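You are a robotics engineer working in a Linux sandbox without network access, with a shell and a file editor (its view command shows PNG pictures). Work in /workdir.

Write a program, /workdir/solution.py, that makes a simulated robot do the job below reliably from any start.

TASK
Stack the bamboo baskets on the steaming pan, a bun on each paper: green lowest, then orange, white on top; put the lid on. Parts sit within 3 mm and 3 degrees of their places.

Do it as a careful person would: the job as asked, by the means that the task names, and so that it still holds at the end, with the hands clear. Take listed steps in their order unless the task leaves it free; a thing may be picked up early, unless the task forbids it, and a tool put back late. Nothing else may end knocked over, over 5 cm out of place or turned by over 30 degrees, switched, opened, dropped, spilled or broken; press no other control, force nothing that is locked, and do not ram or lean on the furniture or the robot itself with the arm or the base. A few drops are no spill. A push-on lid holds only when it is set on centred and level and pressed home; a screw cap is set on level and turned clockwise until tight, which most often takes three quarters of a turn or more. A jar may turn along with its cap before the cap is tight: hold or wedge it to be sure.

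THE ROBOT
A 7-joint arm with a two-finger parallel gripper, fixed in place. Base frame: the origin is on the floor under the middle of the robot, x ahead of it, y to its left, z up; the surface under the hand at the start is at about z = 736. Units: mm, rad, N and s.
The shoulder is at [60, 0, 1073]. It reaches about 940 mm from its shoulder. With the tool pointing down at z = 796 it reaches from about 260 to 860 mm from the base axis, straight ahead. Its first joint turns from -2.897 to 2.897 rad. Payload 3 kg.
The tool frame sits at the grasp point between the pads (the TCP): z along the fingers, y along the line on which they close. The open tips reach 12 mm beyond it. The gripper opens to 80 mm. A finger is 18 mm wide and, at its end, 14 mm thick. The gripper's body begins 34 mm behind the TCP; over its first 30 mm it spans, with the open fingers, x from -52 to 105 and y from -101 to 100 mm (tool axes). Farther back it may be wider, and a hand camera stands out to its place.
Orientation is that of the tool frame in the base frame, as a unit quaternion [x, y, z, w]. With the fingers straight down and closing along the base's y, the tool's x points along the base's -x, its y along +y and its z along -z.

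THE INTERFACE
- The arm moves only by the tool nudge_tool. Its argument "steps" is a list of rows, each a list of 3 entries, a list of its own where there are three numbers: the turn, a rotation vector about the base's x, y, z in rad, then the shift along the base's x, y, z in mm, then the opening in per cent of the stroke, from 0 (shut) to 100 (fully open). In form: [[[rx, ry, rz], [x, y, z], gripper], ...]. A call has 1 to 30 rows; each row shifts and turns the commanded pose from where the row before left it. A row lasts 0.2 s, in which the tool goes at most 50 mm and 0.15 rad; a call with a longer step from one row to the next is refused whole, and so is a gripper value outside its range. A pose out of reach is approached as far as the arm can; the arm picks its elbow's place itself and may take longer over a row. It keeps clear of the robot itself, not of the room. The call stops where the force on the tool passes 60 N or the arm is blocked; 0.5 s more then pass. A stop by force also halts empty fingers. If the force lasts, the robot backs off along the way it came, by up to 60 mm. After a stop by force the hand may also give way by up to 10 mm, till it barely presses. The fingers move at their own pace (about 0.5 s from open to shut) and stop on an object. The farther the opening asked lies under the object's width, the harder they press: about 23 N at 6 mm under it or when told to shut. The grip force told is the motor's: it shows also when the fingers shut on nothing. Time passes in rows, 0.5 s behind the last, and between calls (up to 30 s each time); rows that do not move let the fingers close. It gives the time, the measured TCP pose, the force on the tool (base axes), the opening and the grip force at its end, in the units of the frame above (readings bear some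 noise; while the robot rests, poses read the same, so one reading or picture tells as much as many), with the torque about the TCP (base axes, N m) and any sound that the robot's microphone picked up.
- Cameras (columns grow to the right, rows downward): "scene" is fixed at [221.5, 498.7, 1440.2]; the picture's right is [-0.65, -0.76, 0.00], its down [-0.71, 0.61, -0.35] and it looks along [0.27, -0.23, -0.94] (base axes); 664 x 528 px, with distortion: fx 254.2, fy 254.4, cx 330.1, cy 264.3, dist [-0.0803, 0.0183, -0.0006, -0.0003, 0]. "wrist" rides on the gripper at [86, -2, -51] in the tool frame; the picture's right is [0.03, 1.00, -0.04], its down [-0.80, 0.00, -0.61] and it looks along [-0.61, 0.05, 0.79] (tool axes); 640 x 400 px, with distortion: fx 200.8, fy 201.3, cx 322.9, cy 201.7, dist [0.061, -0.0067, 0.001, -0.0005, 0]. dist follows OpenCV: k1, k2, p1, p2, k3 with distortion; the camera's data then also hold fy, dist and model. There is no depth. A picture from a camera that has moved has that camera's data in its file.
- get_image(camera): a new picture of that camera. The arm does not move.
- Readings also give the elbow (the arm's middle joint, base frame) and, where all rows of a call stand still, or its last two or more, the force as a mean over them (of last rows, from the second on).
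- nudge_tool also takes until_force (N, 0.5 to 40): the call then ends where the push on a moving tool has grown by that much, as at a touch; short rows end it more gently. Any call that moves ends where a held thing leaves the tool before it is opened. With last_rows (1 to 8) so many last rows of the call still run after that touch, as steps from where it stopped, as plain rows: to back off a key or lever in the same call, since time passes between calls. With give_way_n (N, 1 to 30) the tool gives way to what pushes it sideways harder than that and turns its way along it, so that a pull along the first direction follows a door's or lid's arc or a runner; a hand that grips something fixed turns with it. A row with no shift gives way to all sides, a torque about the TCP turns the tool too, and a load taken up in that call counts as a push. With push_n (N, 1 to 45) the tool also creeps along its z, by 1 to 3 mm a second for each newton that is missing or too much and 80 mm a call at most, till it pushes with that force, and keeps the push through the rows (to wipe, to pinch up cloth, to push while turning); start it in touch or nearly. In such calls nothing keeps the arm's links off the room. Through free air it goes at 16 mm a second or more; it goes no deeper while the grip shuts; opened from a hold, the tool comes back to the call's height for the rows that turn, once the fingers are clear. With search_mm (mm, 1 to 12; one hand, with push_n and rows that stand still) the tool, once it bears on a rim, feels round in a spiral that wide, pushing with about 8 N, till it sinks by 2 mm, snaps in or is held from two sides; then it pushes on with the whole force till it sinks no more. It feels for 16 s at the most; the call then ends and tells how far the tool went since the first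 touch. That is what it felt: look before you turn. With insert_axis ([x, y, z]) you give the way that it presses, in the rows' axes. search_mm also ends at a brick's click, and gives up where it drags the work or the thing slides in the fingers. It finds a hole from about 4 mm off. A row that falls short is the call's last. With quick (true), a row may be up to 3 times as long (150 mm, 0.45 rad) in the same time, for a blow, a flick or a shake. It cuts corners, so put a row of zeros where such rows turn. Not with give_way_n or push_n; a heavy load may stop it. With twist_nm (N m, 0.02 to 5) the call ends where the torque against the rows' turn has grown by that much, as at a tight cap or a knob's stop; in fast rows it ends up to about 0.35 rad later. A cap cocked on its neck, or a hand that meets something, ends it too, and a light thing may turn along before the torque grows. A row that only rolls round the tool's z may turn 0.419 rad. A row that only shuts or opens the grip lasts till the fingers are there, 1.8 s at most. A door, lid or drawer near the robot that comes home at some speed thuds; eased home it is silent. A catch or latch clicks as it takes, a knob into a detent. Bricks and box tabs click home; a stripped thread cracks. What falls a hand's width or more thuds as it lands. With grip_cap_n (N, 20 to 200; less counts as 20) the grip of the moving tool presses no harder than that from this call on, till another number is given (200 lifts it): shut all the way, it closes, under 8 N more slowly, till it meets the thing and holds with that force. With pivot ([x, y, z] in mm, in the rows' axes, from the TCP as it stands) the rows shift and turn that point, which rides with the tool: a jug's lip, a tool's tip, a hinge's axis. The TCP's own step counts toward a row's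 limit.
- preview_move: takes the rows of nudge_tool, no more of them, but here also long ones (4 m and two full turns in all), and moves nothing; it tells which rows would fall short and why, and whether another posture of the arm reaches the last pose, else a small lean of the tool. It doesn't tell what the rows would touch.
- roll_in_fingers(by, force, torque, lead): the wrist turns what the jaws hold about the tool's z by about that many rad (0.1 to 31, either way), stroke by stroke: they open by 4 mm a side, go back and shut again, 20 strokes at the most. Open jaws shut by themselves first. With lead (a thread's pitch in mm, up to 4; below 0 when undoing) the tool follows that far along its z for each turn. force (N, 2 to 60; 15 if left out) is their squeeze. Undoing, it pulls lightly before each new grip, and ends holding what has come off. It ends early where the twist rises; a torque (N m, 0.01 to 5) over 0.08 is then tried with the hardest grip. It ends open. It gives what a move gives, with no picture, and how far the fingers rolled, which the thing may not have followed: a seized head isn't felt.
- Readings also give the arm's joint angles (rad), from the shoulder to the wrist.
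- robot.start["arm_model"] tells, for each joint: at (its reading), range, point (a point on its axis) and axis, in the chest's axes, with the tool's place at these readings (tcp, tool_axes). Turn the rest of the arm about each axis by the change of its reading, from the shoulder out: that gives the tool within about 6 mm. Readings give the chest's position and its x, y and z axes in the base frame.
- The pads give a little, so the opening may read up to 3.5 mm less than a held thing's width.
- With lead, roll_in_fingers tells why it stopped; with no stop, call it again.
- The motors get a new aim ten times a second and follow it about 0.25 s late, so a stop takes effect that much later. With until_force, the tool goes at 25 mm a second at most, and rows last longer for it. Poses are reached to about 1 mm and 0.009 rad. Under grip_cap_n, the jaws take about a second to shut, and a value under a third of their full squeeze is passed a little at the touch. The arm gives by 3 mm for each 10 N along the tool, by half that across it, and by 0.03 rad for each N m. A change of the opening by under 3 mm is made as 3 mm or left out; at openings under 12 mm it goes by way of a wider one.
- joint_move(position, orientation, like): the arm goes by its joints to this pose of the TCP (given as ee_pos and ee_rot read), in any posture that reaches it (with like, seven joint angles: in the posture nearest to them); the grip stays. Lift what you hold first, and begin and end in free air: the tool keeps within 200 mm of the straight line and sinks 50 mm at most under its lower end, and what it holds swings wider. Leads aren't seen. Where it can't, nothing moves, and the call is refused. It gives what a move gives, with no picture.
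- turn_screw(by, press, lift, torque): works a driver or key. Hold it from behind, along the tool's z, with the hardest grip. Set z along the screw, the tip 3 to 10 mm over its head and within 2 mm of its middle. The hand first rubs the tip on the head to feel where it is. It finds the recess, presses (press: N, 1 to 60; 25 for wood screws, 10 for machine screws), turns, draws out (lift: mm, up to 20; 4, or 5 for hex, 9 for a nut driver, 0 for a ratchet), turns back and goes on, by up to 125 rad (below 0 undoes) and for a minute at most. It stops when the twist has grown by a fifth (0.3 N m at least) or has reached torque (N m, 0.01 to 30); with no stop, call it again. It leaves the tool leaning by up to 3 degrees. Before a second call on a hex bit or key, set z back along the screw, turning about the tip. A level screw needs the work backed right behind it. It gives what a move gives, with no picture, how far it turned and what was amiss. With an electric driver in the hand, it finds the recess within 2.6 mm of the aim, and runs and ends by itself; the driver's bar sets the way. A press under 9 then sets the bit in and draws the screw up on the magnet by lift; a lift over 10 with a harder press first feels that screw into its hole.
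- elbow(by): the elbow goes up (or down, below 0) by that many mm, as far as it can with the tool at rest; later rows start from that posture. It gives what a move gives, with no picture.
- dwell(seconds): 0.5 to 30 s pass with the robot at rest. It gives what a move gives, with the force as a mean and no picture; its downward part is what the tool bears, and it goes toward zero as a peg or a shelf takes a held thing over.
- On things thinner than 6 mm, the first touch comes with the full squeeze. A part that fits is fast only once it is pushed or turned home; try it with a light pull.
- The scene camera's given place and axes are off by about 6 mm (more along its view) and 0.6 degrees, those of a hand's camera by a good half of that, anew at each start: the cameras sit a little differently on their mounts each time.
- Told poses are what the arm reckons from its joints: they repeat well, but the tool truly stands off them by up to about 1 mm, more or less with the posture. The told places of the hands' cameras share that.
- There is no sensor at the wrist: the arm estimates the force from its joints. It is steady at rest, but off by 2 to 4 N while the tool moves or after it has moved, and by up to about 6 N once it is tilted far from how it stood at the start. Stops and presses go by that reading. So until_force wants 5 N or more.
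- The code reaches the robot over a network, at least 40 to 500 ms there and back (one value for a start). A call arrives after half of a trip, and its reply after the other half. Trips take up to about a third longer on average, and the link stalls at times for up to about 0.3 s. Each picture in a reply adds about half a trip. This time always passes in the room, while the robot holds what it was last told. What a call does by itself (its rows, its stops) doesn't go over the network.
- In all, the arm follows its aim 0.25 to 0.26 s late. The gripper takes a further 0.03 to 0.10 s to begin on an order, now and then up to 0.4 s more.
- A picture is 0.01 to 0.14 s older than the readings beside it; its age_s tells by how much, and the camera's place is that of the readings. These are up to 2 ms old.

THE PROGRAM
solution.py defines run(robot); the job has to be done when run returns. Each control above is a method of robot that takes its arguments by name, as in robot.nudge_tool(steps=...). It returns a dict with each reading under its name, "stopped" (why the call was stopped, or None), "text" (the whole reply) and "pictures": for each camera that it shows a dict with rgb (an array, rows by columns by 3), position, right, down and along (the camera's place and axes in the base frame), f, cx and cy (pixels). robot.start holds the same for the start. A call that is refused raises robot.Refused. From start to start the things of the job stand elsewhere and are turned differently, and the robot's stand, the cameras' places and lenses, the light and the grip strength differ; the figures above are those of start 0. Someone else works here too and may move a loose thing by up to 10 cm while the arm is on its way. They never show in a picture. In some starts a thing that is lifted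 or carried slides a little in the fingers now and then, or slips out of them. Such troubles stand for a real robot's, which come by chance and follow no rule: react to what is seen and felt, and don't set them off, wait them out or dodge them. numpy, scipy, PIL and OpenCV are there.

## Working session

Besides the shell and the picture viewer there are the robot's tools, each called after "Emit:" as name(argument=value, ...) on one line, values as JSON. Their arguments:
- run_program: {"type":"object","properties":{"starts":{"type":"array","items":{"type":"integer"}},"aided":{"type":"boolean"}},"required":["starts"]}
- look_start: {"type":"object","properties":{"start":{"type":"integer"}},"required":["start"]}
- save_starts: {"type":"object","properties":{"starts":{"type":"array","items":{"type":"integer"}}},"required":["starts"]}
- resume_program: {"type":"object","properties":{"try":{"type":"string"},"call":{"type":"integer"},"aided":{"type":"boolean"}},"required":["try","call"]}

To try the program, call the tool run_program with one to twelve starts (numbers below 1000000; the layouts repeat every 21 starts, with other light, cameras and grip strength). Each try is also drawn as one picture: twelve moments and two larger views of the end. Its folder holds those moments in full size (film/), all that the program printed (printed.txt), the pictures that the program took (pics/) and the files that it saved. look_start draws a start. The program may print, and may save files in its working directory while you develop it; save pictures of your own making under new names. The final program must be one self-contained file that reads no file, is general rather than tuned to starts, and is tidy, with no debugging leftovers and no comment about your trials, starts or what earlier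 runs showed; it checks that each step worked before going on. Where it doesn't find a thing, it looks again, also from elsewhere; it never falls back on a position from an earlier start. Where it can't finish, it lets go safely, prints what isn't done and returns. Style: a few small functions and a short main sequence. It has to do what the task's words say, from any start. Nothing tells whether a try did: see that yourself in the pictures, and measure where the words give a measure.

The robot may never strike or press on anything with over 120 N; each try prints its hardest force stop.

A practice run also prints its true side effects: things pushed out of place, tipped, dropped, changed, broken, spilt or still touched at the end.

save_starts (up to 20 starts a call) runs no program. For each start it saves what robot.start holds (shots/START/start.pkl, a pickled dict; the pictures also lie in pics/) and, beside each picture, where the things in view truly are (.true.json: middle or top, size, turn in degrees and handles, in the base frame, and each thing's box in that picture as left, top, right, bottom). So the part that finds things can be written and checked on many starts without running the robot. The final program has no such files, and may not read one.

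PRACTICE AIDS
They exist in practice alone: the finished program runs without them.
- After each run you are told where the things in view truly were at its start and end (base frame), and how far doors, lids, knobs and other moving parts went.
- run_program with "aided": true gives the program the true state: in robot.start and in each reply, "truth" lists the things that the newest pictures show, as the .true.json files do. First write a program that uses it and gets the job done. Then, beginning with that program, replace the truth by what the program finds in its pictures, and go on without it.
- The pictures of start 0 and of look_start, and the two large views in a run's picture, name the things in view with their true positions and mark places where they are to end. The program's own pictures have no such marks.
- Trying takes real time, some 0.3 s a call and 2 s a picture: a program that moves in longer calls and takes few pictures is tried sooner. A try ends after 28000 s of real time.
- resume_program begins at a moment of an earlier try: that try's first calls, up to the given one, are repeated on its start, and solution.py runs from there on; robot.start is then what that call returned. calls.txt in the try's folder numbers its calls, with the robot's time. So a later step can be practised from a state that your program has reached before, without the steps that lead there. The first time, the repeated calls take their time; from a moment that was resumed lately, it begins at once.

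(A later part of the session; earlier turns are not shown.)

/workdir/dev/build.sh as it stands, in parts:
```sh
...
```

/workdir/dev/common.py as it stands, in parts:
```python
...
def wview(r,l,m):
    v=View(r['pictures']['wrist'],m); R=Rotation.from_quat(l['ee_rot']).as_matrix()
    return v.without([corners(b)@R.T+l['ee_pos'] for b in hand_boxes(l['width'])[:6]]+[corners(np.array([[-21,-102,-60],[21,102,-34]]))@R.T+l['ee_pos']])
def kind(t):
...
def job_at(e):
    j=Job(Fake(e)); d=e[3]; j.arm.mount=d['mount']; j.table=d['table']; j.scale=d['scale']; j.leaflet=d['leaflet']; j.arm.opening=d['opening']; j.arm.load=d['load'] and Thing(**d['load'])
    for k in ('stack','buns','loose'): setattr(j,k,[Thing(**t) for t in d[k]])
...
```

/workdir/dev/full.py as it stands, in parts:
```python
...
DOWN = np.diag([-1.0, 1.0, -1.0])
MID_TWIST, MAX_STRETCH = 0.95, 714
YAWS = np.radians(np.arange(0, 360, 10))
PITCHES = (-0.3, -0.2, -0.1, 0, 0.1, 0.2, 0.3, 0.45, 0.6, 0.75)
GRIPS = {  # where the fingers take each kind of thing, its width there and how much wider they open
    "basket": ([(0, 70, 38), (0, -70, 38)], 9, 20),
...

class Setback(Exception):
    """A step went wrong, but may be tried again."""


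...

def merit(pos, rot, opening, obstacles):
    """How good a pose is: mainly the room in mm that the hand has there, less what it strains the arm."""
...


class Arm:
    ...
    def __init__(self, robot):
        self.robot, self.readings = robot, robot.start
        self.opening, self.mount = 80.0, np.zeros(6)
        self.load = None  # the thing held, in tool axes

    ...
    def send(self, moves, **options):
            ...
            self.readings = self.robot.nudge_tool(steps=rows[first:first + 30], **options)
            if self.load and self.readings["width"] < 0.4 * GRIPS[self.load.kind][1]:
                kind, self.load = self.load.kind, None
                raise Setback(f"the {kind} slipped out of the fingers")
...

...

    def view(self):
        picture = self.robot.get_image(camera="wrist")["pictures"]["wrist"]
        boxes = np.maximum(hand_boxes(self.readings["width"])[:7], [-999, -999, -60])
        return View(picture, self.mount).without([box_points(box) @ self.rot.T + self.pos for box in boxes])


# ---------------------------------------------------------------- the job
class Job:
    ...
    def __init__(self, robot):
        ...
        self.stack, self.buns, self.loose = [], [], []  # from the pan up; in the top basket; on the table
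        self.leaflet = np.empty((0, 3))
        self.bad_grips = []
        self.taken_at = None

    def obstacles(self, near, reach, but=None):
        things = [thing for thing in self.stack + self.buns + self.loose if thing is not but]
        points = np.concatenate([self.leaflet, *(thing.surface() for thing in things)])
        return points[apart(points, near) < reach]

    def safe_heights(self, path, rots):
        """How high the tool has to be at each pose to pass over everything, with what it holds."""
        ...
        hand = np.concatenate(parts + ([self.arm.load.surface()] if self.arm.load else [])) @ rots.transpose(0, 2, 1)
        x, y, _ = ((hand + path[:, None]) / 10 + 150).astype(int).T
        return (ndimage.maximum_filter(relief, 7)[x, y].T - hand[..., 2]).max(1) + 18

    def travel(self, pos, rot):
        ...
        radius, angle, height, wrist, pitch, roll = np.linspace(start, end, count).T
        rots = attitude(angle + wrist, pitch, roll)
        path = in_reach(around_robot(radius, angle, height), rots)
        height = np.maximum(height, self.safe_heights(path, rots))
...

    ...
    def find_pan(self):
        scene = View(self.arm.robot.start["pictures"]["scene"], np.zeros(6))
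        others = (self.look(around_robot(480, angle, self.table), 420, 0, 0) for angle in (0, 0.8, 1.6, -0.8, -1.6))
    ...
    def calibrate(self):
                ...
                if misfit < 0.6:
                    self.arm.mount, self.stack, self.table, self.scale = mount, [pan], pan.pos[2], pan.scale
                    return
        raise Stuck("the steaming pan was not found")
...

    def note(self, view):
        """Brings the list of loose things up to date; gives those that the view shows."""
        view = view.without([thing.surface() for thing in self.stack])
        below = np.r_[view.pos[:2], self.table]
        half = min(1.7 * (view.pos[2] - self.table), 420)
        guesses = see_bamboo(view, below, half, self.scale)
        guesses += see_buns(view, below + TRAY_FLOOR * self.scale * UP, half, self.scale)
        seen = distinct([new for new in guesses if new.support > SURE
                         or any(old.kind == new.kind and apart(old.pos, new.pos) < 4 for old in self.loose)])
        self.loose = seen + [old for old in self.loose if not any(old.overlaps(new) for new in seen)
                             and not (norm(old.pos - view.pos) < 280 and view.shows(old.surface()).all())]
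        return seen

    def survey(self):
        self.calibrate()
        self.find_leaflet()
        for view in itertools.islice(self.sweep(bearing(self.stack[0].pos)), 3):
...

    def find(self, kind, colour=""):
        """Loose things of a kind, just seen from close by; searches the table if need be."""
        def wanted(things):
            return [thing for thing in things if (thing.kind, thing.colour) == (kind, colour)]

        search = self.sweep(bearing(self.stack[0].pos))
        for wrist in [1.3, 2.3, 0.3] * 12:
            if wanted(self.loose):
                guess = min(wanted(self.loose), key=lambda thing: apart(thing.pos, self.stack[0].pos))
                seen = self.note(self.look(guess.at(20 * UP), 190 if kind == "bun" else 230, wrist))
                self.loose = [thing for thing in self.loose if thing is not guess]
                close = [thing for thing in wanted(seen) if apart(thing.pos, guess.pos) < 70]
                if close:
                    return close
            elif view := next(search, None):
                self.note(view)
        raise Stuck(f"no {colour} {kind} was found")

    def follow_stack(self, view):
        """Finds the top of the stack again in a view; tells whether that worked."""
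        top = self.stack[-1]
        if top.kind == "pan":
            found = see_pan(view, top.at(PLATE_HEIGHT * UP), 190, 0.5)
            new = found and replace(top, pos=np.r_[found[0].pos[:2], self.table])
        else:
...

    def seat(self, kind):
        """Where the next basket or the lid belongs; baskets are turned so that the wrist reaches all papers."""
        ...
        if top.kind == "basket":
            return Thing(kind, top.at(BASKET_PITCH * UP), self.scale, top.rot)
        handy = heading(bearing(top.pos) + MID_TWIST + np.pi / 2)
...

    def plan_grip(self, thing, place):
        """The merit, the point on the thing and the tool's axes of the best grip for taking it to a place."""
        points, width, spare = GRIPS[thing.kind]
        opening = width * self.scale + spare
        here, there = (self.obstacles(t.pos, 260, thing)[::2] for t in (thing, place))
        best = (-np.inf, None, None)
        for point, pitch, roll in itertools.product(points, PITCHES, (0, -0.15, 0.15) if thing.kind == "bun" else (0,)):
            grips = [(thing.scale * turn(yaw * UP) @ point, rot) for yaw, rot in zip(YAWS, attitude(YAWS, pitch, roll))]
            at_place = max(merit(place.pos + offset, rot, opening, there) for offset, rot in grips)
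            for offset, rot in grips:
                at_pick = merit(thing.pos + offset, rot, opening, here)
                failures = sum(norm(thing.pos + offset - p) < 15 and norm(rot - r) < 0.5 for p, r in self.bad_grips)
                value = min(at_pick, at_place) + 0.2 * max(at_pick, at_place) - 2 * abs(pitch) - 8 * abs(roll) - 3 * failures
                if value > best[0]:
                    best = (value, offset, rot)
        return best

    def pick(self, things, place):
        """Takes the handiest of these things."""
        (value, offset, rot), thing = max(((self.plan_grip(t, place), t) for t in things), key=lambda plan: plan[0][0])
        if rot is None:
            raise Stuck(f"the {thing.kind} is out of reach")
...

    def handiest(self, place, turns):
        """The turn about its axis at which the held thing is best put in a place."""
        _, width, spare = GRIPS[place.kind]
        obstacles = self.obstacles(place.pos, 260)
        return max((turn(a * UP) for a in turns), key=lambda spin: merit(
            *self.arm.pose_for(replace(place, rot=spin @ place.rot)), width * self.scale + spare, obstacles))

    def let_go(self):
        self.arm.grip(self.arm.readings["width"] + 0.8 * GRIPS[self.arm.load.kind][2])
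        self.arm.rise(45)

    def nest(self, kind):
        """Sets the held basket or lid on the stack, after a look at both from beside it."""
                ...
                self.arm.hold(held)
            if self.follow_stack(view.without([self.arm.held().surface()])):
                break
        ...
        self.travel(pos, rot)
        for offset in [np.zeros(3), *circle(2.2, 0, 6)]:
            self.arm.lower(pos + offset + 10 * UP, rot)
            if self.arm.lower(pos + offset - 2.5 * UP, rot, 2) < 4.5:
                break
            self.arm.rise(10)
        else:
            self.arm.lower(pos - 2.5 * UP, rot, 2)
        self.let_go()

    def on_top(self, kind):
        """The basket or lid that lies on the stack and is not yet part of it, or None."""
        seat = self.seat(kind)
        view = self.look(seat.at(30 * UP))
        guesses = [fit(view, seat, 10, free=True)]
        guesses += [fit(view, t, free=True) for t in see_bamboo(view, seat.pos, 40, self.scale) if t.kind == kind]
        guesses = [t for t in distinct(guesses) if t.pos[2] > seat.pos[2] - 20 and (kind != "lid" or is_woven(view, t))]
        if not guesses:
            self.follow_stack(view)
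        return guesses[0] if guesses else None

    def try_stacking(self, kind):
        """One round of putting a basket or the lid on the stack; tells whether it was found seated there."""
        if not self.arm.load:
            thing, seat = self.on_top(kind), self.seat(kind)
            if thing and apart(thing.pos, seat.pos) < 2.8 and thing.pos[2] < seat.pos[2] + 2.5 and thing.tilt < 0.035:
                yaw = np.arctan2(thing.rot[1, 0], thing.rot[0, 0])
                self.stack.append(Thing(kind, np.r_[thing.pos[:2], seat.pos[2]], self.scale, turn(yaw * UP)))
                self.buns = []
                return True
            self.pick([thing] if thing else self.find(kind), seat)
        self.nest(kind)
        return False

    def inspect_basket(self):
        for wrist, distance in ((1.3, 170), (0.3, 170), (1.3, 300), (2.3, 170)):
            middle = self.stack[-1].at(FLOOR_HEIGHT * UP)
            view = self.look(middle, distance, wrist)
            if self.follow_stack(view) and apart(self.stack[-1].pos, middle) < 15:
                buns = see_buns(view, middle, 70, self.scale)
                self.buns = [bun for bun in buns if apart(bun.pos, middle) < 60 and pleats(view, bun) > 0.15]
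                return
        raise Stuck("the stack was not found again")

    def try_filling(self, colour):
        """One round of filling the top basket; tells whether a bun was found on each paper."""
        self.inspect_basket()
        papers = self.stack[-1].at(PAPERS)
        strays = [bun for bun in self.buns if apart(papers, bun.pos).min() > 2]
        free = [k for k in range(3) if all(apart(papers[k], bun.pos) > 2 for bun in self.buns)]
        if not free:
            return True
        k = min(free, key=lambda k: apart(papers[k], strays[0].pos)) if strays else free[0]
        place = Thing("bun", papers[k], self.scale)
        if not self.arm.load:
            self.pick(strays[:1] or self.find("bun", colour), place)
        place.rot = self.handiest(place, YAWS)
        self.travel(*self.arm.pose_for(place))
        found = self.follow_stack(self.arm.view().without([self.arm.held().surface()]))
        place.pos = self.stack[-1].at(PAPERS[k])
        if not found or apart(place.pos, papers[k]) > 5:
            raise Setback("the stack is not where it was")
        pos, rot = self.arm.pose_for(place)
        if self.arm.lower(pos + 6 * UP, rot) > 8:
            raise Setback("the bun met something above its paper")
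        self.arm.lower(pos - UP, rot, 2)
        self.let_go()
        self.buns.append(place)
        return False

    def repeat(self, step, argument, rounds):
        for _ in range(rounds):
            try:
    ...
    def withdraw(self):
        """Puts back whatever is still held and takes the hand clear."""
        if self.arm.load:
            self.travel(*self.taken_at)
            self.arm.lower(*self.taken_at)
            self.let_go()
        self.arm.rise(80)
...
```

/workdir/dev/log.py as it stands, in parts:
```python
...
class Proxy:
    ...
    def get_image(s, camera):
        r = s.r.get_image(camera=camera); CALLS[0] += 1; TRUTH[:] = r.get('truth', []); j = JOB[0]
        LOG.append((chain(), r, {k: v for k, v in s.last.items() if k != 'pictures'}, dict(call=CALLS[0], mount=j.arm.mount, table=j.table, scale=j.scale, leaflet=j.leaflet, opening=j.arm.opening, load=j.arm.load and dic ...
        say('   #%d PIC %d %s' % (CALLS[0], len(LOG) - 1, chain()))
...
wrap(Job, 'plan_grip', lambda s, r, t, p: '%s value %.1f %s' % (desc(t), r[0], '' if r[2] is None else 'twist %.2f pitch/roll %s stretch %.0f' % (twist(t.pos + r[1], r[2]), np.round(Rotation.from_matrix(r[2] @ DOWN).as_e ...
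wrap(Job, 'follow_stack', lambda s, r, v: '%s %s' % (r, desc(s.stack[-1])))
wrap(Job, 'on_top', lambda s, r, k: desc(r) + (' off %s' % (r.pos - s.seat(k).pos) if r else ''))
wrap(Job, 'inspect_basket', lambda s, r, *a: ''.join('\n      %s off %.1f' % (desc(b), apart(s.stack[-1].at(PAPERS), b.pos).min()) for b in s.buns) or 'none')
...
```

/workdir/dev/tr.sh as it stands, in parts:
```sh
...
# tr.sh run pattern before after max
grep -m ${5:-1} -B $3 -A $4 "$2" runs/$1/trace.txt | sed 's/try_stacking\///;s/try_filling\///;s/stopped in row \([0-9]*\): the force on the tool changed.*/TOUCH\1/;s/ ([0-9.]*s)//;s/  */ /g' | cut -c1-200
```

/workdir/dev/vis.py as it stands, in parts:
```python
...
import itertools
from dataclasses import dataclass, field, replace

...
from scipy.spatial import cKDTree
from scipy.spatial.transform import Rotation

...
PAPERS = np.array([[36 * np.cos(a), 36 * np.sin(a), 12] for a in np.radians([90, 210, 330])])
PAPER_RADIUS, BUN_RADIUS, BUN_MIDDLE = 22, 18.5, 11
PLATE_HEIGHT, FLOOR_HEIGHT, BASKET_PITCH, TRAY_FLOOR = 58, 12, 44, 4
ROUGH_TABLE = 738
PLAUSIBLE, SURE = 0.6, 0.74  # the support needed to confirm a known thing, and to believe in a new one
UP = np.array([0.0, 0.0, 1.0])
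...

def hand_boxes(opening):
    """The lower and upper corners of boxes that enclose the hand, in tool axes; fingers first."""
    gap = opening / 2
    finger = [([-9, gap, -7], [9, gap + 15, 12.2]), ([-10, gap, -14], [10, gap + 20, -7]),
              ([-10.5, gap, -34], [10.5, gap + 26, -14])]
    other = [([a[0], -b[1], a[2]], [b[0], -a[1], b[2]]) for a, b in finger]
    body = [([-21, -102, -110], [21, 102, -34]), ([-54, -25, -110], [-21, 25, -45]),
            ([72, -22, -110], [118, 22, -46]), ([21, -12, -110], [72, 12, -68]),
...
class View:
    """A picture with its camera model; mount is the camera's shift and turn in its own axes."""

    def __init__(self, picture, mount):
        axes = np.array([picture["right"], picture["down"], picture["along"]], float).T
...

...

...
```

View /workdir/dev/v1.png

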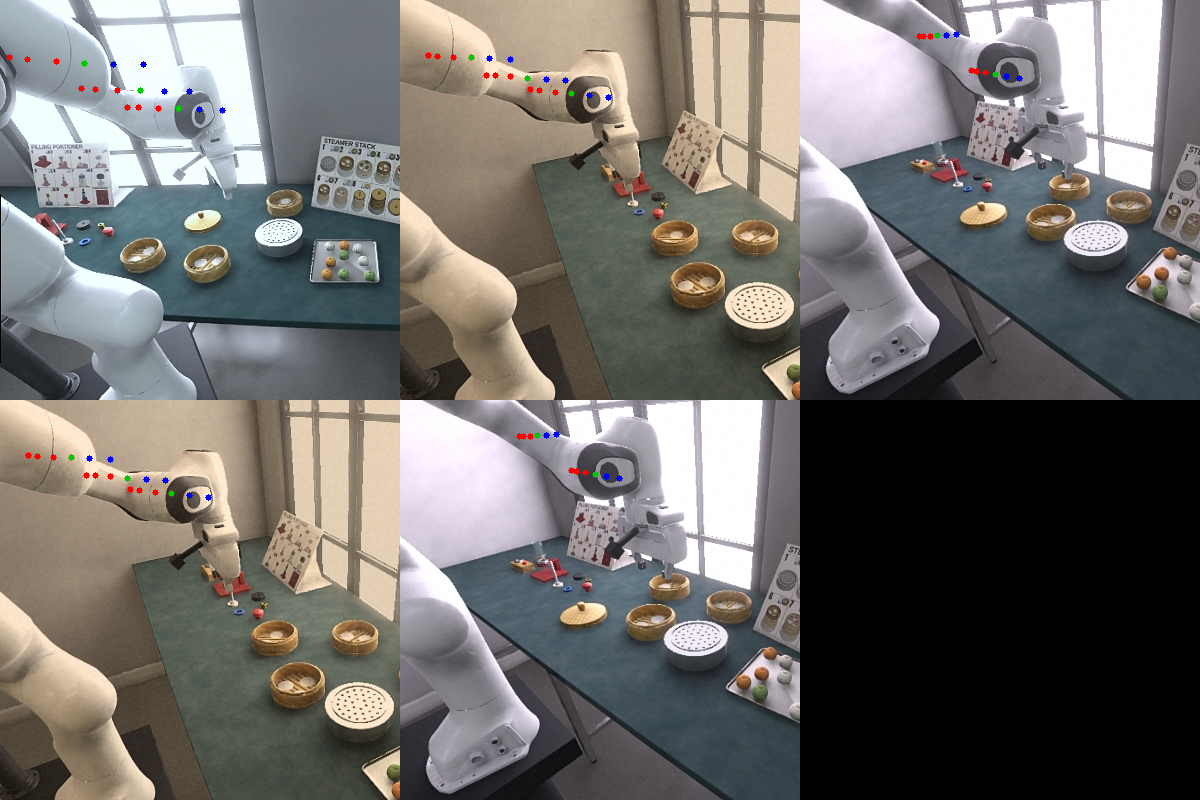

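```bash
cd /workdir && cat > dev/ed.py <<'E'
import re
class F:
    def __init__(s,n): s.n=f'/workdir/dev/{n}.py'; s.s=open(s.n).read()
    def r(s,a,b):
        assert s.s.count(a)==1,(s.s.count(a),a); s.s=s.s.replace(a,b); return s
    def fn(s,name,new):
        m=re.search(r'^( *)def %s\(.*?\n(?:\1 +.*\n|\n(?=\1 +\S))*'%name,s.s,re.M); assert m,name
        s.s=s.s[:m.start()]+new.strip('\n')+'\n'+s.s[m.end():]; return s
    def save(s): open(s.n,'w').write(s.s)
E
python3 - <<'E'
import sys; sys.path.insert(0,'dev')
from ed import F
v=F('vis')
v.fn('hand_boxes','''
def hand_boxes(opening):
    """The lower and upper corners of boxes that enclose the hand, in tool axes; the fingers come first."""
    fingers = [np.sort([[-half, side * opening / 2, back], [half, side * (opening / 2 + thick), front]], axis=0)
               for side in (1, -1) for half, thick, back, front in FINGER]
    return np.array(fingers + HAND, float)
''')
v.r('ROUGH_TABLE = 738\n','''FINGER = [(9, 15, -7, 12.2), (10, 18.5, -12, -7), (10, 22, -17, -12), (10.5, 26, -34, -17)]
HAND = [([-21, -102, -110], [21, 102, -34]), ([-54, -25, -110], [-21, 25, -45]), ([72, -22, -110], [118, 22, -46]),
        ([21, -12, -110], [72, 12, -68]), ([-50, -95, -170], [50, 95, -100]), ([-48, -48, -290], [48, 48, -170])]
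ROUGH_TABLE = 738
''')
v.r('PAPER_RADIUS, BUN_RADIUS, BUN_MIDDLE = 22, 18.5, 11','PAPER_RADIUS, BUN_MIDDLE = 22, 11')
v.r('TRAY_FLOOR = 58, 12, 44, 4','TRAY_FLOOR, TRAY_RIM = 58, 12, 44, 4, 11.5')
v.r('''    """A picture with its camera model; mount is the camera's shift and turn in its own axes."""

    def __init__(self, picture, mount):''','''    """A picture with its camera model, corrected by a shift and turn on the mount and by colour gains."""

    def __init__(self, picture, mount=np.zeros(6), gains=1.0):''')
v.r('picture["rgb"].astype(np.float32)','np.minimum(picture["rgb"] * np.float32(gains), 255)')
v.r('''    """How far along each normal the picture has an edge, and whether it has one."""''','''    """How far along each normal the picture has an edge, whether it has one, and whether it could show one."""''')
v.r('''    return steps[best] + 0.25 * fine, top > np.maximum(1, np.maximum(before, after))''','''    telling = (warmth(strip[:, len(steps) // 2:]).min(1) < 0.15) | (not bamboo)
    return steps[best] + 0.25 * fine, telling & (top > np.maximum(1, np.maximum(before, after))), telling''')
v.r('offsets, found = picture_edges','offsets, found, telling = picture_edges')
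v.r('''        thing = replace(thing, pos=thing.pos + change[:3], rot=turn(change[3:] / 60) @ thing.rot,
                        support=np.mean(found & (abs(offsets - rates @ change[used]) < 1.2)))''','''        borne_out = found & (abs(offsets - rates @ change[used]) < 1.2)
        thing = replace(thing, pos=thing.pos + change[:3], rot=turn(change[3:] / 60) @ thing.rot,
                        support=borne_out.mean() / max(telling.mean(), 0.6))''')
v.fn('pleats','''
def pleats(view, bun, shifts):
    """For each shift of a bun, the share of the texture on it that is pleats winding up to its top."""
    radii = np.arange(5, 16)
    heights = np.interp(radii, [4, 7, 12, 16], [27.5, 26, 23.7, 19])
    rings = np.array([circle(r, z, 96) @ turn(0.002 * max(r - 7, 0) ** 2 * UP).T for r, z in zip(radii, heights)])
    waves = np.fft.rfft(np.log(view.colours(bun.at(rings) + shifts[:, None, None]).mean(-1) + 10))
    return (abs(waves[..., 13:16].mean(1)) ** 2).sum(-1) / ((abs(waves[..., 4:]) ** 2).mean(1).sum(-1) + 1e-4)


def fit_bun(view, bun):
    """The bun moved onto its pleats, where they show, and onto its outline; both count as support."""
    shifts = grid(np.zeros(3), 5, 1).reshape(-1, 3)
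    shares = pleats(view, bun, shifts)
    bun = fit(view, replace(bun, pos=bun.pos + shifts[shares.argmax()]), 0) if shares.max() > 0.3 else fit(view, bun, 3)
    colour = bun_colour(np.median(view.colours(bun.at(circle(10, 24, 24))), axis=0))
    return replace(bun, colour=colour, support=0.8 * bun.support + 0.6 * shares.max())
''')
a=v.s.index('    buns = []\n    for index in peaks(score, 0.3, 5)'); b=v.s.index('def stereo_points')
v.s=v.s[:a]+'''    feet = middles - BUN_MIDDLE * scale * UP
    return distinct([fit_bun(view, Thing("bun", feet[index], scale)) for index in peaks(score, 0.35, 5)[:24]])


def is_table(view, points):
    red, green, blue = np.moveaxis(view.colours(points) + 10, -1, 0)
    return (green > 1.1 * red) & (blue > 0.97 * red)


def see_tray_rim(view, bun):
    """Points on and beyond the tray's rim around a bun; none if it lies on the bare table."""
    if is_table(view, bun.at(circle(26, 0, 24))).mean() > 0.6:
        return np.empty((0, 3))
    points = grid(bun.at((TRAY_RIM - TRAY_FLOOR) * UP), 48, 2)
    beyond = ndimage.binary_opening(is_table(view, points), np.ones((2, 2)))
    return points[ndimage.binary_dilation(beyond, apart(grid(UP, 8, 2), UP) < 8.5)]


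'''+v.s[b:]
v.save()

a=F('act')
a.s=a.s[:a.s.index('GRIPS = {')]+'''Grip = namedtuple("Grip", "points rolls width spare force")  # where, how wide and how hard to take a thing
GRIPS = {
    "basket": Grip([(0, 70, 38), (0, -70, 38)], [0], 9, 20, 40),
    "lid": Grip([(0, 0, 46)], [0], 24, 24, 40),
    "bun": Grip([(0, 0, 17), (0, 0, 19), (0, 0, 21), (0, 0, 23)], [0, -0.15, 0.15], 36, 8, 20),
}
'''+a.s[a.s.index('\n\nclass Setback'):]
a.fn('merit','''
def wrist_balls(pos, rot):
    """The middles of balls that enclose the wrist and the forearm, which bulges to the left."""
    axis, back = rot[:, 2], SHOULDER + 100 * UP - pos
    left = np.cross(axis, back) / norm(np.cross(axis, back))
    wrist = pos - 207 * axis + 88 * np.cross(left, axis)
    forearm = (SHOULDER - wrist) / norm(SHOULDER - wrist)
    return wrist + np.array([[-20, 0], [30, 0], [75, 0], [30, 90], [80, 90], [0, 180], [60, 180], [0, 270]]) @ [left, forearm]


def merit(pos, rot, boxes, obstacles):
    """How good a pose is: mainly the room in mm that the hand has there, less what it strains the arm."""
    span, off_middle = stretch(pos, rot), abs(twist(pos, rot) - MID_TWIST)
    if not 260 < span < MAX_STRETCH or off_middle > (2.8 if span < 650 else 2.5):
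        return -np.inf
    local = rot.T @ (obstacles - pos).T
    beyond = np.maximum(boxes[:, 0, :, None] - local, local - boxes[:, 1, :, None])
    gaps = (norm(np.maximum(beyond, 0), axis=1) + np.minimum(beyond.max(1), 0)).min(1, initial=99)
    wrist_gap = cdist(wrist_balls(pos, rot), obstacles).min(initial=999) - WRIST_RADIUS
    room = min(gaps[:-len(HAND)].min(), gaps[-len(HAND):].min() / 2, wrist_gap / 3)
    return 6 * (1 - np.exp(-room / 4)) - max(span - 695, 0) / 15 - 0.05 * off_middle ** 2
''')
a.r('MID_TWIST, MAX_STRETCH = 0.95, 714','MID_TWIST, MAX_STRETCH, WRIST_RADIUS = 0.95, 714, 58')
a.r('self.opening, self.mount = 80.0, np.zeros(6)','self.opening, self.mount, self.gains = 80.0, np.zeros(6), 1.0')
a.r('''GRIPS[self.load.kind][1]:
                kind, self.load = self.load.kind, None''','''GRIPS[self.load.kind].width:
                kind, self.load, self.opening = self.load.kind, None, 40''')
a.fn('grip','''
    def grip(self, opening, **options):
        self.opening, self.load = min(opening, 80.0), None
        self.send([(np.zeros(3), np.zeros(3))], **options)
        return self.readings["width"]

    def let_go(self, pos, rot):
        """Eases the held thing into line with a pose, just off what it rests on, and leaves it there."""
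        pos = np.r_[pos[:2], self.pos[2] + 0.7]
        for _ in range(5):
            if apart(self.held().pos, pos + rot @ self.load.pos) < 0.55:
                break
            self.follow([(pos, rot)])
        self.grip(self.readings["width"] + 0.6 * GRIPS[self.load.kind].spare)
        self.rise(45)
''')
a.fn('view','''
    def view(self):
        picture = self.robot.get_image(camera="wrist")["pictures"]["wrist"]
        boxes = np.maximum(hand_boxes(self.readings["width"])[:2 * len(FINGER) + 1], [-999, -999, -60])
        return View(picture, self.mount, self.gains).without([box_points(box) @ self.rot.T + self.pos for box in boxes])
''')
a.r('self.leaflet = np.empty((0, 3))\n','self.leaflet, self.tray_rim = np.empty((2, 0, 3))\n')
a.r('[self.leaflet, *(thing','[self.leaflet, self.tray_rim, *(thing')
a.r('''        x, y, _ = ((hand''','''        balls = np.array([wrist_balls(pos, rot) - pos for pos, rot in zip(path, rots)])
        hand = np.concatenate([hand, balls - WRIST_RADIUS * UP], axis=1)
        x, y, _ = ((hand''')
a.r('''        rots = attitude(angle + wrist, pitch, roll)
''','''        if self.arm.load:
            height[1:-1] = height.min()
        rots = attitude(angle + wrist, pitch, roll)
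''')
a.r('["scene"], np.zeros(6))','["scene"])')
a.r('''                    self.arm.mount, self.stack, self.table, self.scale = mount, [pan], pan.pos[2], pan.scale
''','''                    metal = np.concatenate([view.colours(seen.at(circle(45, PLATE_HEIGHT, 40))) for view, seen, _ in sightings])
                    tint = np.median((metal + 1) / (metal[:, 1:2] + 1), axis=0)
                    self.arm.mount, self.arm.gains = mount, tint.max() / tint
                    self.stack, self.table, self.scale = [pan], pan.pos[2], pan.scale
''')
a.fn('note','''
    def note(self, view):
        """Brings the list of loose things up to date; gives those that the view shows."""
        view = view.without([thing.surface() for thing in self.stack] + [self.leaflet] * bool(len(self.leaflet)))
        below, tray = np.r_[view.pos[:2], self.table], TRAY_FLOOR * self.scale
        half = min(1.7 * (view.pos[2] - self.table), 420)
        guesses = see_bamboo(view, below, half, self.scale)
        for bun in see_buns(view, below + tray * UP, half, self.scale):
            sight = (bun.pos - view.pos) / (view.pos[2] - bun.pos[2])
            guesses.append(replace(bun, pos=bun.pos + tray * sight * is_on_table(view, bun)))
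        seen = distinct([new for new in guesses if new.support > SURE
                         or any(old.kind == new.kind and apart(old.pos, new.pos) < 4 for old in self.loose)])
        self.loose = seen + [old for old in self.loose if not any(old.overlaps(new) for new in seen)
                             and not (norm(old.pos - view.pos) < 280 and view.shows(old.surface()).all())]
        return seen
''')
a.fn('find','''
    def find(self, kind, colour=""):
        """A loose thing of this kind, just seen from close by; searches the table if need be."""
        def wanted(things):
            return [thing for thing in things if (thing.kind, thing.colour) == (kind, colour)]

        def elbow_room(thing):
            return min(apart(thing.pos, other.pos) for other in self.loose + self.stack if other is not thing)

        search = self.sweep(bearing(self.stack[0].pos))
        for wrist in [1.3, 2.3, 0.3] * 14:
            if wanted(self.loose):
                guess = max(wanted(self.loose), key=elbow_room)
                view = self.look(guess.at(20 * UP), 190 if kind == "bun" else 230, wrist)
                seen = self.note(view)
                self.loose = [thing for thing in self.loose if thing is not guess]
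                for thing in wanted(seen):
                    if apart(thing.pos, guess.pos) < 40:
                        self.tray_rim = see_tray_rim(view, thing) if kind == "bun" else np.empty((0, 3))
                        return thing
            elif view := next(search, None):
                self.note(view)
        raise Stuck(f"no {colour} {kind} was found")
''')
a.fn('follow_stack','''
    def see_top(self, view):
        """The top of the stack as a view shows it, or None. Takes note if the whole stack has been moved."""
        top = self.stack[-1]
        if top.kind == "pan":
            found = see_pan(view, top.at(PLATE_HEIGHT * UP), 190, 0.5)
            new = found and replace(top, pos=np.r_[found[0].pos[:2], self.table], rot=found[0].rot)
        else:
            new = fit(view.without([bun.surface() for bun in self.buns]), top, 5)
            if new.support < PLAUSIBLE:
                new = next((t for t in see_bamboo(view, top.pos, 40, self.scale) if t.kind == top.kind), None)
        if new and apart(new.pos, top.pos) > 5:
            spin = new.rot @ top.rot.T
            for things in (self.stack, self.buns):
                things[:] = [thing.carried(new.pos - spin @ top.pos, spin) for thing in things]
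        return new
''')
a.r('''            return Thing(kind, top.at(BASKET_PITCH * UP), self.scale, top.rot)''','''            return Thing(kind, top.at(BASKET_PITCH * UP) - 0.6 * self.off_axis(top), self.scale, top.rot)''')
a.r('''    def seat(self, kind):''','''    def off_axis(self, thing):
        return (thing.pos - self.stack[0].pos) * [1, 1, 0]

    def seat(self, kind):''')
a.fn('plan_grip','''
    def plan_grip(self, thing, place):
        """The merit, the offset from the thing and the tool's axes of the best grip for taking it to a place."""
        grip = GRIPS[thing.kind]
        wide, narrow = (hand_boxes(grip.width * self.scale + share * grip.spare) for share in (1, 0.5))
        here, there = (self.obstacles(t.pos, 420, thing) for t in (thing, place))
        best = (-np.inf, None, None)
        for pitch, roll, point in itertools.product(PITCHES, grip.rolls, self.scale * np.array(grip.points)):
            cost = 2 * abs(pitch) + 4 * abs(roll) + 0.15 * (point[2] - self.scale * grip.points[0][2])
            tips = np.concatenate([box_points(box) for box in wide[:-len(HAND)]]) @ attitude(0, pitch, roll).T + point
            if tips[:, 2].min() < 2 or 12 - cost < best[0]:
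                continue
            poses = [(turn(yaw * UP) @ point, rot) for yaw, rot in zip(YAWS, attitude(YAWS, pitch, roll))]
            at_place = max(merit(place.pos + offset, rot, narrow, there) for offset, rot in poses)
            for offset, rot in poses:
                failures = sum(norm(thing.pos + offset - p) < 15 and norm(rot - r) < 0.5 for p, r in self.bad_grips)
                value = merit(thing.pos + offset, rot, wide, here) + at_place - cost - 2 * failures
                if value > best[0]:
                    best = (value, offset, rot)
        return best
''')
a.r('PITCHES = (-0.3, -0.2, -0.1, 0, 0.1, 0.2, 0.3, 0.45, 0.6, 0.75)','PITCHES = (0, 0.1, -0.1, 0.2, -0.2, 0.3, -0.3, 0.45, 0.6, 0.75)')
a.fn('obstacles','''
    def obstacles(self, near, reach, but=None):
        things = [thing for thing in self.stack + self.buns + self.loose if thing is not but]
        points = np.concatenate([self.leaflet, self.tray_rim, *(thing.surface() for thing in things)])[::2]
        return points[apart(points, near) < reach]
''')
a.fn('pick','''
    def pick(self, thing, place):
        value, offset, rot = self.plan_grip(thing, place)
        if value < -10:
            raise Stuck(f"the hand can't get at the {thing.kind}")
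        grip = GRIPS[thing.kind]
        self.arm.opening = grip.width * self.scale + grip.spare
        self.travel(thing.pos + offset + 40 * UP, rot)
        self.bad_grips.append((thing.pos + offset, rot))
        if self.arm.pos[2] > thing.pos[2] + offset[2] + 80 and self.arm.lower(thing.pos + offset + 50 * UP, rot) > 3:
            raise Setback(f"the hand met something above the {thing.kind}")
        seen = fit_bun(self.arm.view(), thing) if thing.kind == "bun" else fit(self.arm.view(), thing, 4)
        if seen.support < PLAUSIBLE or apart(seen.pos, thing.pos) > 5:
            raise Setback(f"the {thing.kind} is not where it was")
        if self.arm.lower(seen.pos + offset, rot) > 2.5:
            raise Setback(f"the hand met something beside the {thing.kind}")
        self.taken_at = (self.arm.pos, self.arm.rot)
        if abs(self.arm.grip(0, grip_cap_n=grip.force) - grip.width * self.scale) > 4:
            self.arm.grip(grip.width * self.scale + grip.spare)
            raise Setback(f"the fingers missed the {thing.kind}")
        self.bad_grips.pop()
        self.arm.hold(replace(seen, pos=seen.pos + rot[:, 1] * (rot[:, 1] @ (self.arm.pos - offset - seen.pos))))
        self.loose, self.buns = ([t for t in things if t is not thing] for things in (self.loose, self.buns))
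''')
a.fn('handiest','''
    def handiest(self, place, turns):
        """The turn about its axis at which the held thing is best put in a place."""
        grip = GRIPS[place.kind]
        boxes, obstacles = hand_boxes(grip.width * self.scale + grip.spare / 2), self.obstacles(place.pos, 420)
        return max((turn(a * UP) for a in turns),
                   key=lambda spin: merit(*self.arm.pose_for(replace(place, rot=spin @ place.rot)), boxes, obstacles))
''')
a.r('''    def let_go(self):
        self.arm.grip(self.arm.readings["width"] + 0.8 * GRIPS[self.arm.load.kind][2])
        self.arm.rise(45)

''','')
a.r('if self.follow_stack(view.without([self.arm.held().surface()])):','if self.see_top(view.without([self.arm.held().surface()])):')
a.r('''        for offset in [np.zeros(3), *circle(2.2, 0, 6)]:
            self.arm.lower(pos + offset + 10 * UP, rot)
            if self.arm.lower(pos + offset - 2.5 * UP, rot, 2) < 4.5:
                break
            self.arm.rise(10)
        else:
            self.arm.lower(pos - 2.5 * UP, rot, 2)
        self.let_go()
''','''        for offset in [np.zeros(3), *circle(2.2, 0, 6), np.zeros(3)]:
            self.arm.follow([(self.arm.pos + 3 * UP, rot), (pos + offset + 12 * UP, rot)], 10)
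            if self.arm.lower(pos + offset - 2.5 * UP, rot, 2) < 4.5:
                break
        self.arm.let_go(pos + offset / 2, rot)
''')
a.fn('on_top','''
    def on_top(self, kind):
        """The basket or lid that lies on the stack and is not yet part of it, or None; and whether it is seated."""
        seat = self.seat(kind)
        view = self.look(seat.at(30 * UP))
        guesses = [seat] + [t for t in see_bamboo(view, seat.pos, 40, self.scale) if t.kind == kind]
        for thing in distinct([fit(view, guess, 10, free=True) for guess in guesses]):
            if thing.pos[2] > seat.pos[2] - 20 and (kind != "lid" or is_woven(view, thing)):
                level = fit(view, seat, 3)
                if level.support > 0.8 and thing.pos[2] < seat.pos[2] + 2.2 and thing.tilt < (0.035 if kind == "basket" else 0.1):
                    return level, norm(self.off_axis(level)) < 1.8
                return thing, False
        self.stack[-1] = self.see_top(view) or self.stack[-1]
        return None, False
''')
a.fn('try_stacking','''
    def try_stacking(self, kind):
        """One round of putting a basket or the lid on the stack; tells whether it was found seated there."""
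        if not self.arm.load:
            thing, seated = self.on_top(kind)
            if seated:
                self.stack, self.buns = self.stack + [thing], []
                return True
            self.pick(thing or self.find(kind), self.seat(kind))
        self.nest(kind)
        return False
''')
a.fn('inspect_basket','''
    def inspect_basket(self):
        for wrist, distance in ((1.3, 170), (0.3, 170), (1.3, 300), (2.3, 170)):
            middle = self.stack[-1].at(FLOOR_HEIGHT * UP)
            view = self.look(middle, distance, wrist)
            self.buns = [bun for bun in see_buns(view, middle, 70, self.scale) if apart(bun.pos, middle) < 60 and bun.support > SURE]
            top = self.see_top(view)
            if top and apart(top.pos, middle) < 5:
                self.stack[-1] = top
                return
        raise Stuck("the stack was not found again")
''')
a.fn('try_filling','''
    def try_filling(self, colour):
        """One round of filling the top basket; tells whether a bun was found on each paper."""
        self.inspect_basket()
        top = self.stack[-1]
        places = top.at(PAPERS) - self.off_axis(top) / 3
        strays = [bun for bun in self.buns if apart(places, bun.pos).min() > 1.7]
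        free = [place for place in places if all(apart(place, bun.pos) > 1.7 for bun in self.buns)]
        if not free:
            return True
        bun = strays[0] if strays and not self.arm.load else None
        place = Thing("bun", max(free, key=lambda place: min(
            [apart(place, other.pos) for other in strays if other is not bun] + [50]) - (apart(place, bun.pos) / 9 if bun else 0)), self.scale)
        if not self.arm.load:
            self.pick(bun or self.find("bun", colour), place)
        place.rot = self.handiest(place, YAWS)
        pos, rot = self.arm.pose_for(place)
        self.travel(pos, rot)
        seen = self.see_top(self.arm.view().without([self.arm.held().surface()]))
        if not seen or apart(seen.pos, top.pos) > 4:
            raise Setback("the stack is not where it was")
        if self.arm.lower(pos + 6 * UP, rot) > 8:
            raise Setback("the bun met something above its paper")
        self.arm.lower(pos - UP, rot, 2)
        self.arm.let_go(pos, rot)
        self.buns.append(place)
        return False
''')
a.r('''            self.let_go()
''','''            self.arm.let_go(*self.taken_at)
''')
a.save()
v=F('vis')
v.r('from dataclasses','from collections import namedtuple\nfrom dataclasses').r('from scipy.spatial.transform','from scipy.spatial.distance import cdist\nfrom scipy.spatial.transform')
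v.r('''    if is_table(view, bun.at(circle(26, 0, 24))).mean() > 0.6:''','''    if is_on_table(view, bun):''')
v.r('def see_tray_rim','''def is_on_table(view, bun):
    return is_table(view, bun.at(circle(26, 5, 24))).mean() > 0.55


def see_tray_rim''').save()
l=F('log')
l.r("wrap(Job, 'follow_stack', lambda s, r, v: '%s %s' % (r, desc(s.stack[-1])))","wrap(Job, 'see_top', lambda s, r, v: desc(r) + (' diff %s' % (r.pos - s.stack[-1].pos)[:2] if r else ''))")
l.r("desc(r) + (' off %s' % (r.pos - s.seat(k).pos) if r else ''))","desc(r[0]) + (' off %s axis %s %s' % (r[0].pos - s.seat(k).pos, s.off_axis(r[0])[:2], r[1]) if r[0] else ''))")
l.r("mount=j.arm.mount,","mount=j.arm.mount, gains=j.arm.gains, tray_rim=j.tray_rim,").save()
c=F('common'); c.r("j.table=d['table'];","j.table=d['table']; j.arm.gains=d.get('gains',1.); j.tray_rim=d.get('tray_rim',j.tray_rim);").r("[:6]]+","[:8]]+").save()
E
dev/build.sh
cat > dev/t10.py <<'E'
from common import *
import json
from multiprocessing import Pool
def layout(n):
    T={}
    for m in (n,n+21):
        if m>39: continue
        S=[]
        for f in glob.glob(f'shots/{m}/pics/*.true.json'):
            t=json.load(open(f)); S+=t if isinstance(t,list) else t['things']
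        S={(t['name'],tuple(t['centre'])):t for t in S if kind(t)!='other' or t['name'] in('steamer leaflet','soup bun tray')}
        if len(S)>len(T): T=S
    return list(T.values())
def go(n):
    T=layout(n); j=Job(Fake([0,0,0])); p=[t for t in T if kind(t)=='pan'][0]; j.scale=s=p['size'][0]/172; j.table=p['foot_top_z'][0]
    mk=lambda t:Thing(kind(t),np.r_[t['centre'][:2],t['foot_top_z'][0]],s,colour=t['name'].split()[1] if kind(t)=='bun' else '')
    j.stack=[mk(p)]; j.loose=[mk(t) for t in T if kind(t) not in('pan','other')]; o='%2d n%d '%(n,len(T))
    for t in T:
        R=turn(np.radians(t['yaw'])*UP); a,b,h=np.array(t['size'])/2; c=np.r_[t['centre'][:2],j.table]
        if 'leaflet' in t['name']:
            P=[[x,sg*b*(1-z/h/2),z] for x in np.arange(-a-5,a+10,10) for z in np.arange(0,2*h+10,10) for sg in (1,-1)] if a>b else None
            j.leaflet=c+np.array(P)[np.r_[0:len(P):2,1:len(P):2]]@R.T
        if 'tray' in t['name']:
            P=grid(11.5*s*UP,150,2).reshape(-1,3); d=np.maximum(abs(P[:,0])-a,abs(P[:,1])-b); rim=c+P[(d>-8)&(d<4)]@R.T
    def show(t,pl):
        j.tray_rim=rim[apart(rim,t.pos)<50] if t.kind=='bun' and any('tray' in t['name'] for t in T) else np.empty((0,3))
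        v,off,r=j.plan_grip(t,pl)
        if r is None: return 'X '
        e=Rotation.from_matrix(r@DOWN).as_euler('ZYX'); return '%.0f'%v+('(p%.0f%s%s)'%(e[1]*10,'r'*int(abs(e[2])>.1),' h%.0f'%(off[2]/s) if t.kind=='bun' else '') if v<(6.5 if t.kind=='bun' else 10) else '')+' '
    t0=time.time()
    for col in LAYERS:
        B=sorted([t for t in j.loose if t.kind=='basket'],key=lambda t:apart(t.pos,SHOULDER))
        if B: o+='B '+show(B[-1],j.seat('basket')); j.loose.remove(B[0])
        j.stack.append(j.seat('basket')); j.buns=[]; o+=col[0]+' '
        for k,b in enumerate([t for t in j.loose if t.colour==col]):
            pl=Thing('bun',j.stack[-1].at(PAPERS[k]),s); o+=show(b,pl); j.loose.remove(b); j.buns.append(pl)
    for l in j.loose: o+='L '+show(l,j.seat('lid'))
    return o+'%.0fs'%(time.time()-t0)
with Pool(2) as P:
    for o in P.imap(go,[int(a) for a in sys.argv[1:]] or range(21)): print(o)
E
OMP_NUM_THREADS=1 python3 dev/t10.py
```

```text
984 solution.py
 0 n15 B 11 g 8 9 8 B 11 o 8 6(p-1r h23) 7 B 11 w 9 9 7 L 12 37s
 1 n15 B 12 g 8 9 8 B 12 o 8 9 9 B 12 w 8 9 7 L 12 41s
 2 n15 B 12 g 8 8 8 B 12 o 8 8 6(p3 h23) B 12 w 8 8 8 L 12 17s
 3 n14 B 12 g 9 8 9 B 12 o 9 7 9 B 11 w 5(p-2 h21) 9 5(p5 h23) L 12 42s
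 4 n15 B 11 g 8 8 8 B 9(p-3) o 8 8 9 B 8(p-3) w 4(p2r h23) 6(p3 h23) 8 L 11 26s
 5 n15 B 11 g 8 6(p-1r h23) 6(p-1r h23) B 11 o 8 8 7 B 11 w 9 9 7 L 12 26s
 6 n15 B 10 g 8 7 7 B 11 o 9 9 9 B 11 w 9 9 9 L 12 33s
 7 n15 B 12 g 8 7 9 B 12 o 7 9 7 B 12 w 8 7 6(p3 h23) L 12 26s
 8 n15 B 12 g 9 8 8 B 12 o 8 7 8 B 12 w 8 8 8 L 12 17s
 9 n14 B 12 g 9 8 8 B 12 o 9 9 9 B 12 w 9 9 7 L 1(p8) 38s
10 n15 B 12 g 7 8 8 B 12 o 9 9 8 B 12 w 9 8 8 L 9(p8) 21s
11 n15 B 12 g 8 8 8 B 12 o 7 8 8 B 12 w 8 8 8 L 12 20s
12 n15 B 11 g 9 9 9 B 11 o 8 9 7 B 9(p3) w 9 8 8 L 12 28s
13 n15 B 12 g 7 8 9 B 12 o 9 9 10 B 12 w 8 8 8 L 11 30s
14 n15 B 11 g 7 9 8 B 11 o 9 9 8 B 11 w 9 9 6(p-1r h23) L 12 24s
15 n14 B 11 g 8 8 9 B 11 o 9 9 8 B 12 w 9 9 9 L 7(p-2) 29s
16 n15 B 11 g 8 8 9 B 11 o 7 9 9 B 11 w 9 9 9 L 12 23s
17 n14 B 12 g 8 8 8 B 12 o 8 8 8 B 12 w 9 8 9 L 10(p6) 29s
18 n14 B 12 g 9 9 8 B 12 o 9 9 8 B 12 w 8 9 8 L 11 32s
19 n15 B 12 g 9 7 8 B 12 o 7 8 8 B 12 w 8 9 8 L 12 26s
20 n14 B 10 g 9 8 9 B 10 o 9 9 8 B 11 w 9 9 9 L 9(p8) 35s
```

```bash
cd /workdir && cat > dev/t11.py <<'E'
import sys; src=open('dev/t10.py').read(); exec(src[:src.index('def go')])
import full
for n in (9,10,20,15,17):
    T=layout(n); j=Job(Fake([0,0,0])); p=[t for t in T if kind(t)=='pan'][0]; j.scale=s=p['size'][0]/172; j.table=p['foot_top_z'][0]
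    mk=lambda t:Thing(kind(t),np.r_[t['centre'][:2],t['foot_top_z'][0]],s)
    j.stack=[mk(p)]; l=[mk(t) for t in T if kind(t)=='lid'][0]
    for k in range(3): j.stack.append(j.seat('basket'))
    d=(j.stack[0].pos-l.pos)@turn(bearing(l.pos)*UP)
    print(n,'r',apart(l.pos,SHOULDER).round(),'pan rel',d[:2],'leaflet',[((np.array(t['centre'])-l.pos)@turn(bearing(l.pos)*UP),t['size']) for t in T if 'leaflet' in t['name']])
    O=j.obstacles(l.pos,420); pos=l.at([0,0,46]); o=''
    for pitch in (.3,.45,.6,.75,.9,1.05):
        R=[r for r in attitude(np.radians(np.arange(0,360,5)),pitch) if stretch(pos,r)<714]
        if not R: continue
        r=max(R,key=lambda r:merit(pos,r,hand_boxes(48),O)); o+=' p%.2f m%.1f tw%.2f st%.0f gap%.0f |'%(pitch,merit(pos,r,hand_boxes(48),O),twist(pos,r),stretch(pos,r),cdist(wrist_balls(pos,r),O).min()-58)
    print(o)
E
python3 dev/t11.py
```

```text
9 r 846.0 pan rel [-257.6   -41.78] leaflet []
 p0.30 m-24.3 tw3.44 st712 gap-19 | p0.45 m-18.6 tw2.31 st713 gap-16 | p0.60 m-15.0 tw2.22 st709 gap-14 | p0.75 m-3.3 tw2.13 st711 gap-4 | p0.90 m-0.1 tw2.13 st708 gap2 | p1.05 m1.5 tw2.13 st707 gap6 |
10 r 883.0 pan rel [-393.34 -180.52] leaflet []
 p0.60 m4.5 tw3.07 st713 gap53 | p0.75 m5.0 tw3.07 st705 gap48 | p0.90 m5.2 tw3.25 st703 gap55 | p1.05 m5.2 tw2.64 st704 gap58 |
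20 r 835.0 pan rel [-217.41  -76.14] leaflet []
 p0.30 m0.4 tw2.37 st713 gap4 | p0.45 m2.6 tw2.19 st709 gap11 | p0.60 m4.1 tw2.11 st707 gap21 | p0.75 m4.9 tw2.11 st702 gap28 | p0.90 m5.4 tw2.11 st699 gap37 | p1.05 m5.6 tw2.19 st688 gap34 |
15 r 822.0 pan rel [-228.14  -36.39] leaflet []
 p0.30 m-0.8 tw2.12 st711 gap1 | p0.45 m0.7 tw1.95 st714 gap5 | p0.60 m1.3 tw1.95 st710 gap6 | p0.75 m2.7 tw1.95 st708 gap11 | p0.90 m3.9 tw1.95 st708 gap19 | p1.05 m4.5 tw2.04 st697 gap18 |
17 r 808.0 pan rel [-223.1   -60.63] leaflet []
 p0.30 m4.5 tw2.10 st700 gap20 | p0.45 m4.9 tw2.02 st697 gap23 | p0.60 m5.2 tw2.02 st692 gap25 | p0.75 m5.5 tw2.02 st689 gap30 | p0.90 m5.7 tw2.02 st689 gap37 | p1.05 m5.8 tw2.02 st690 gap45 |
```

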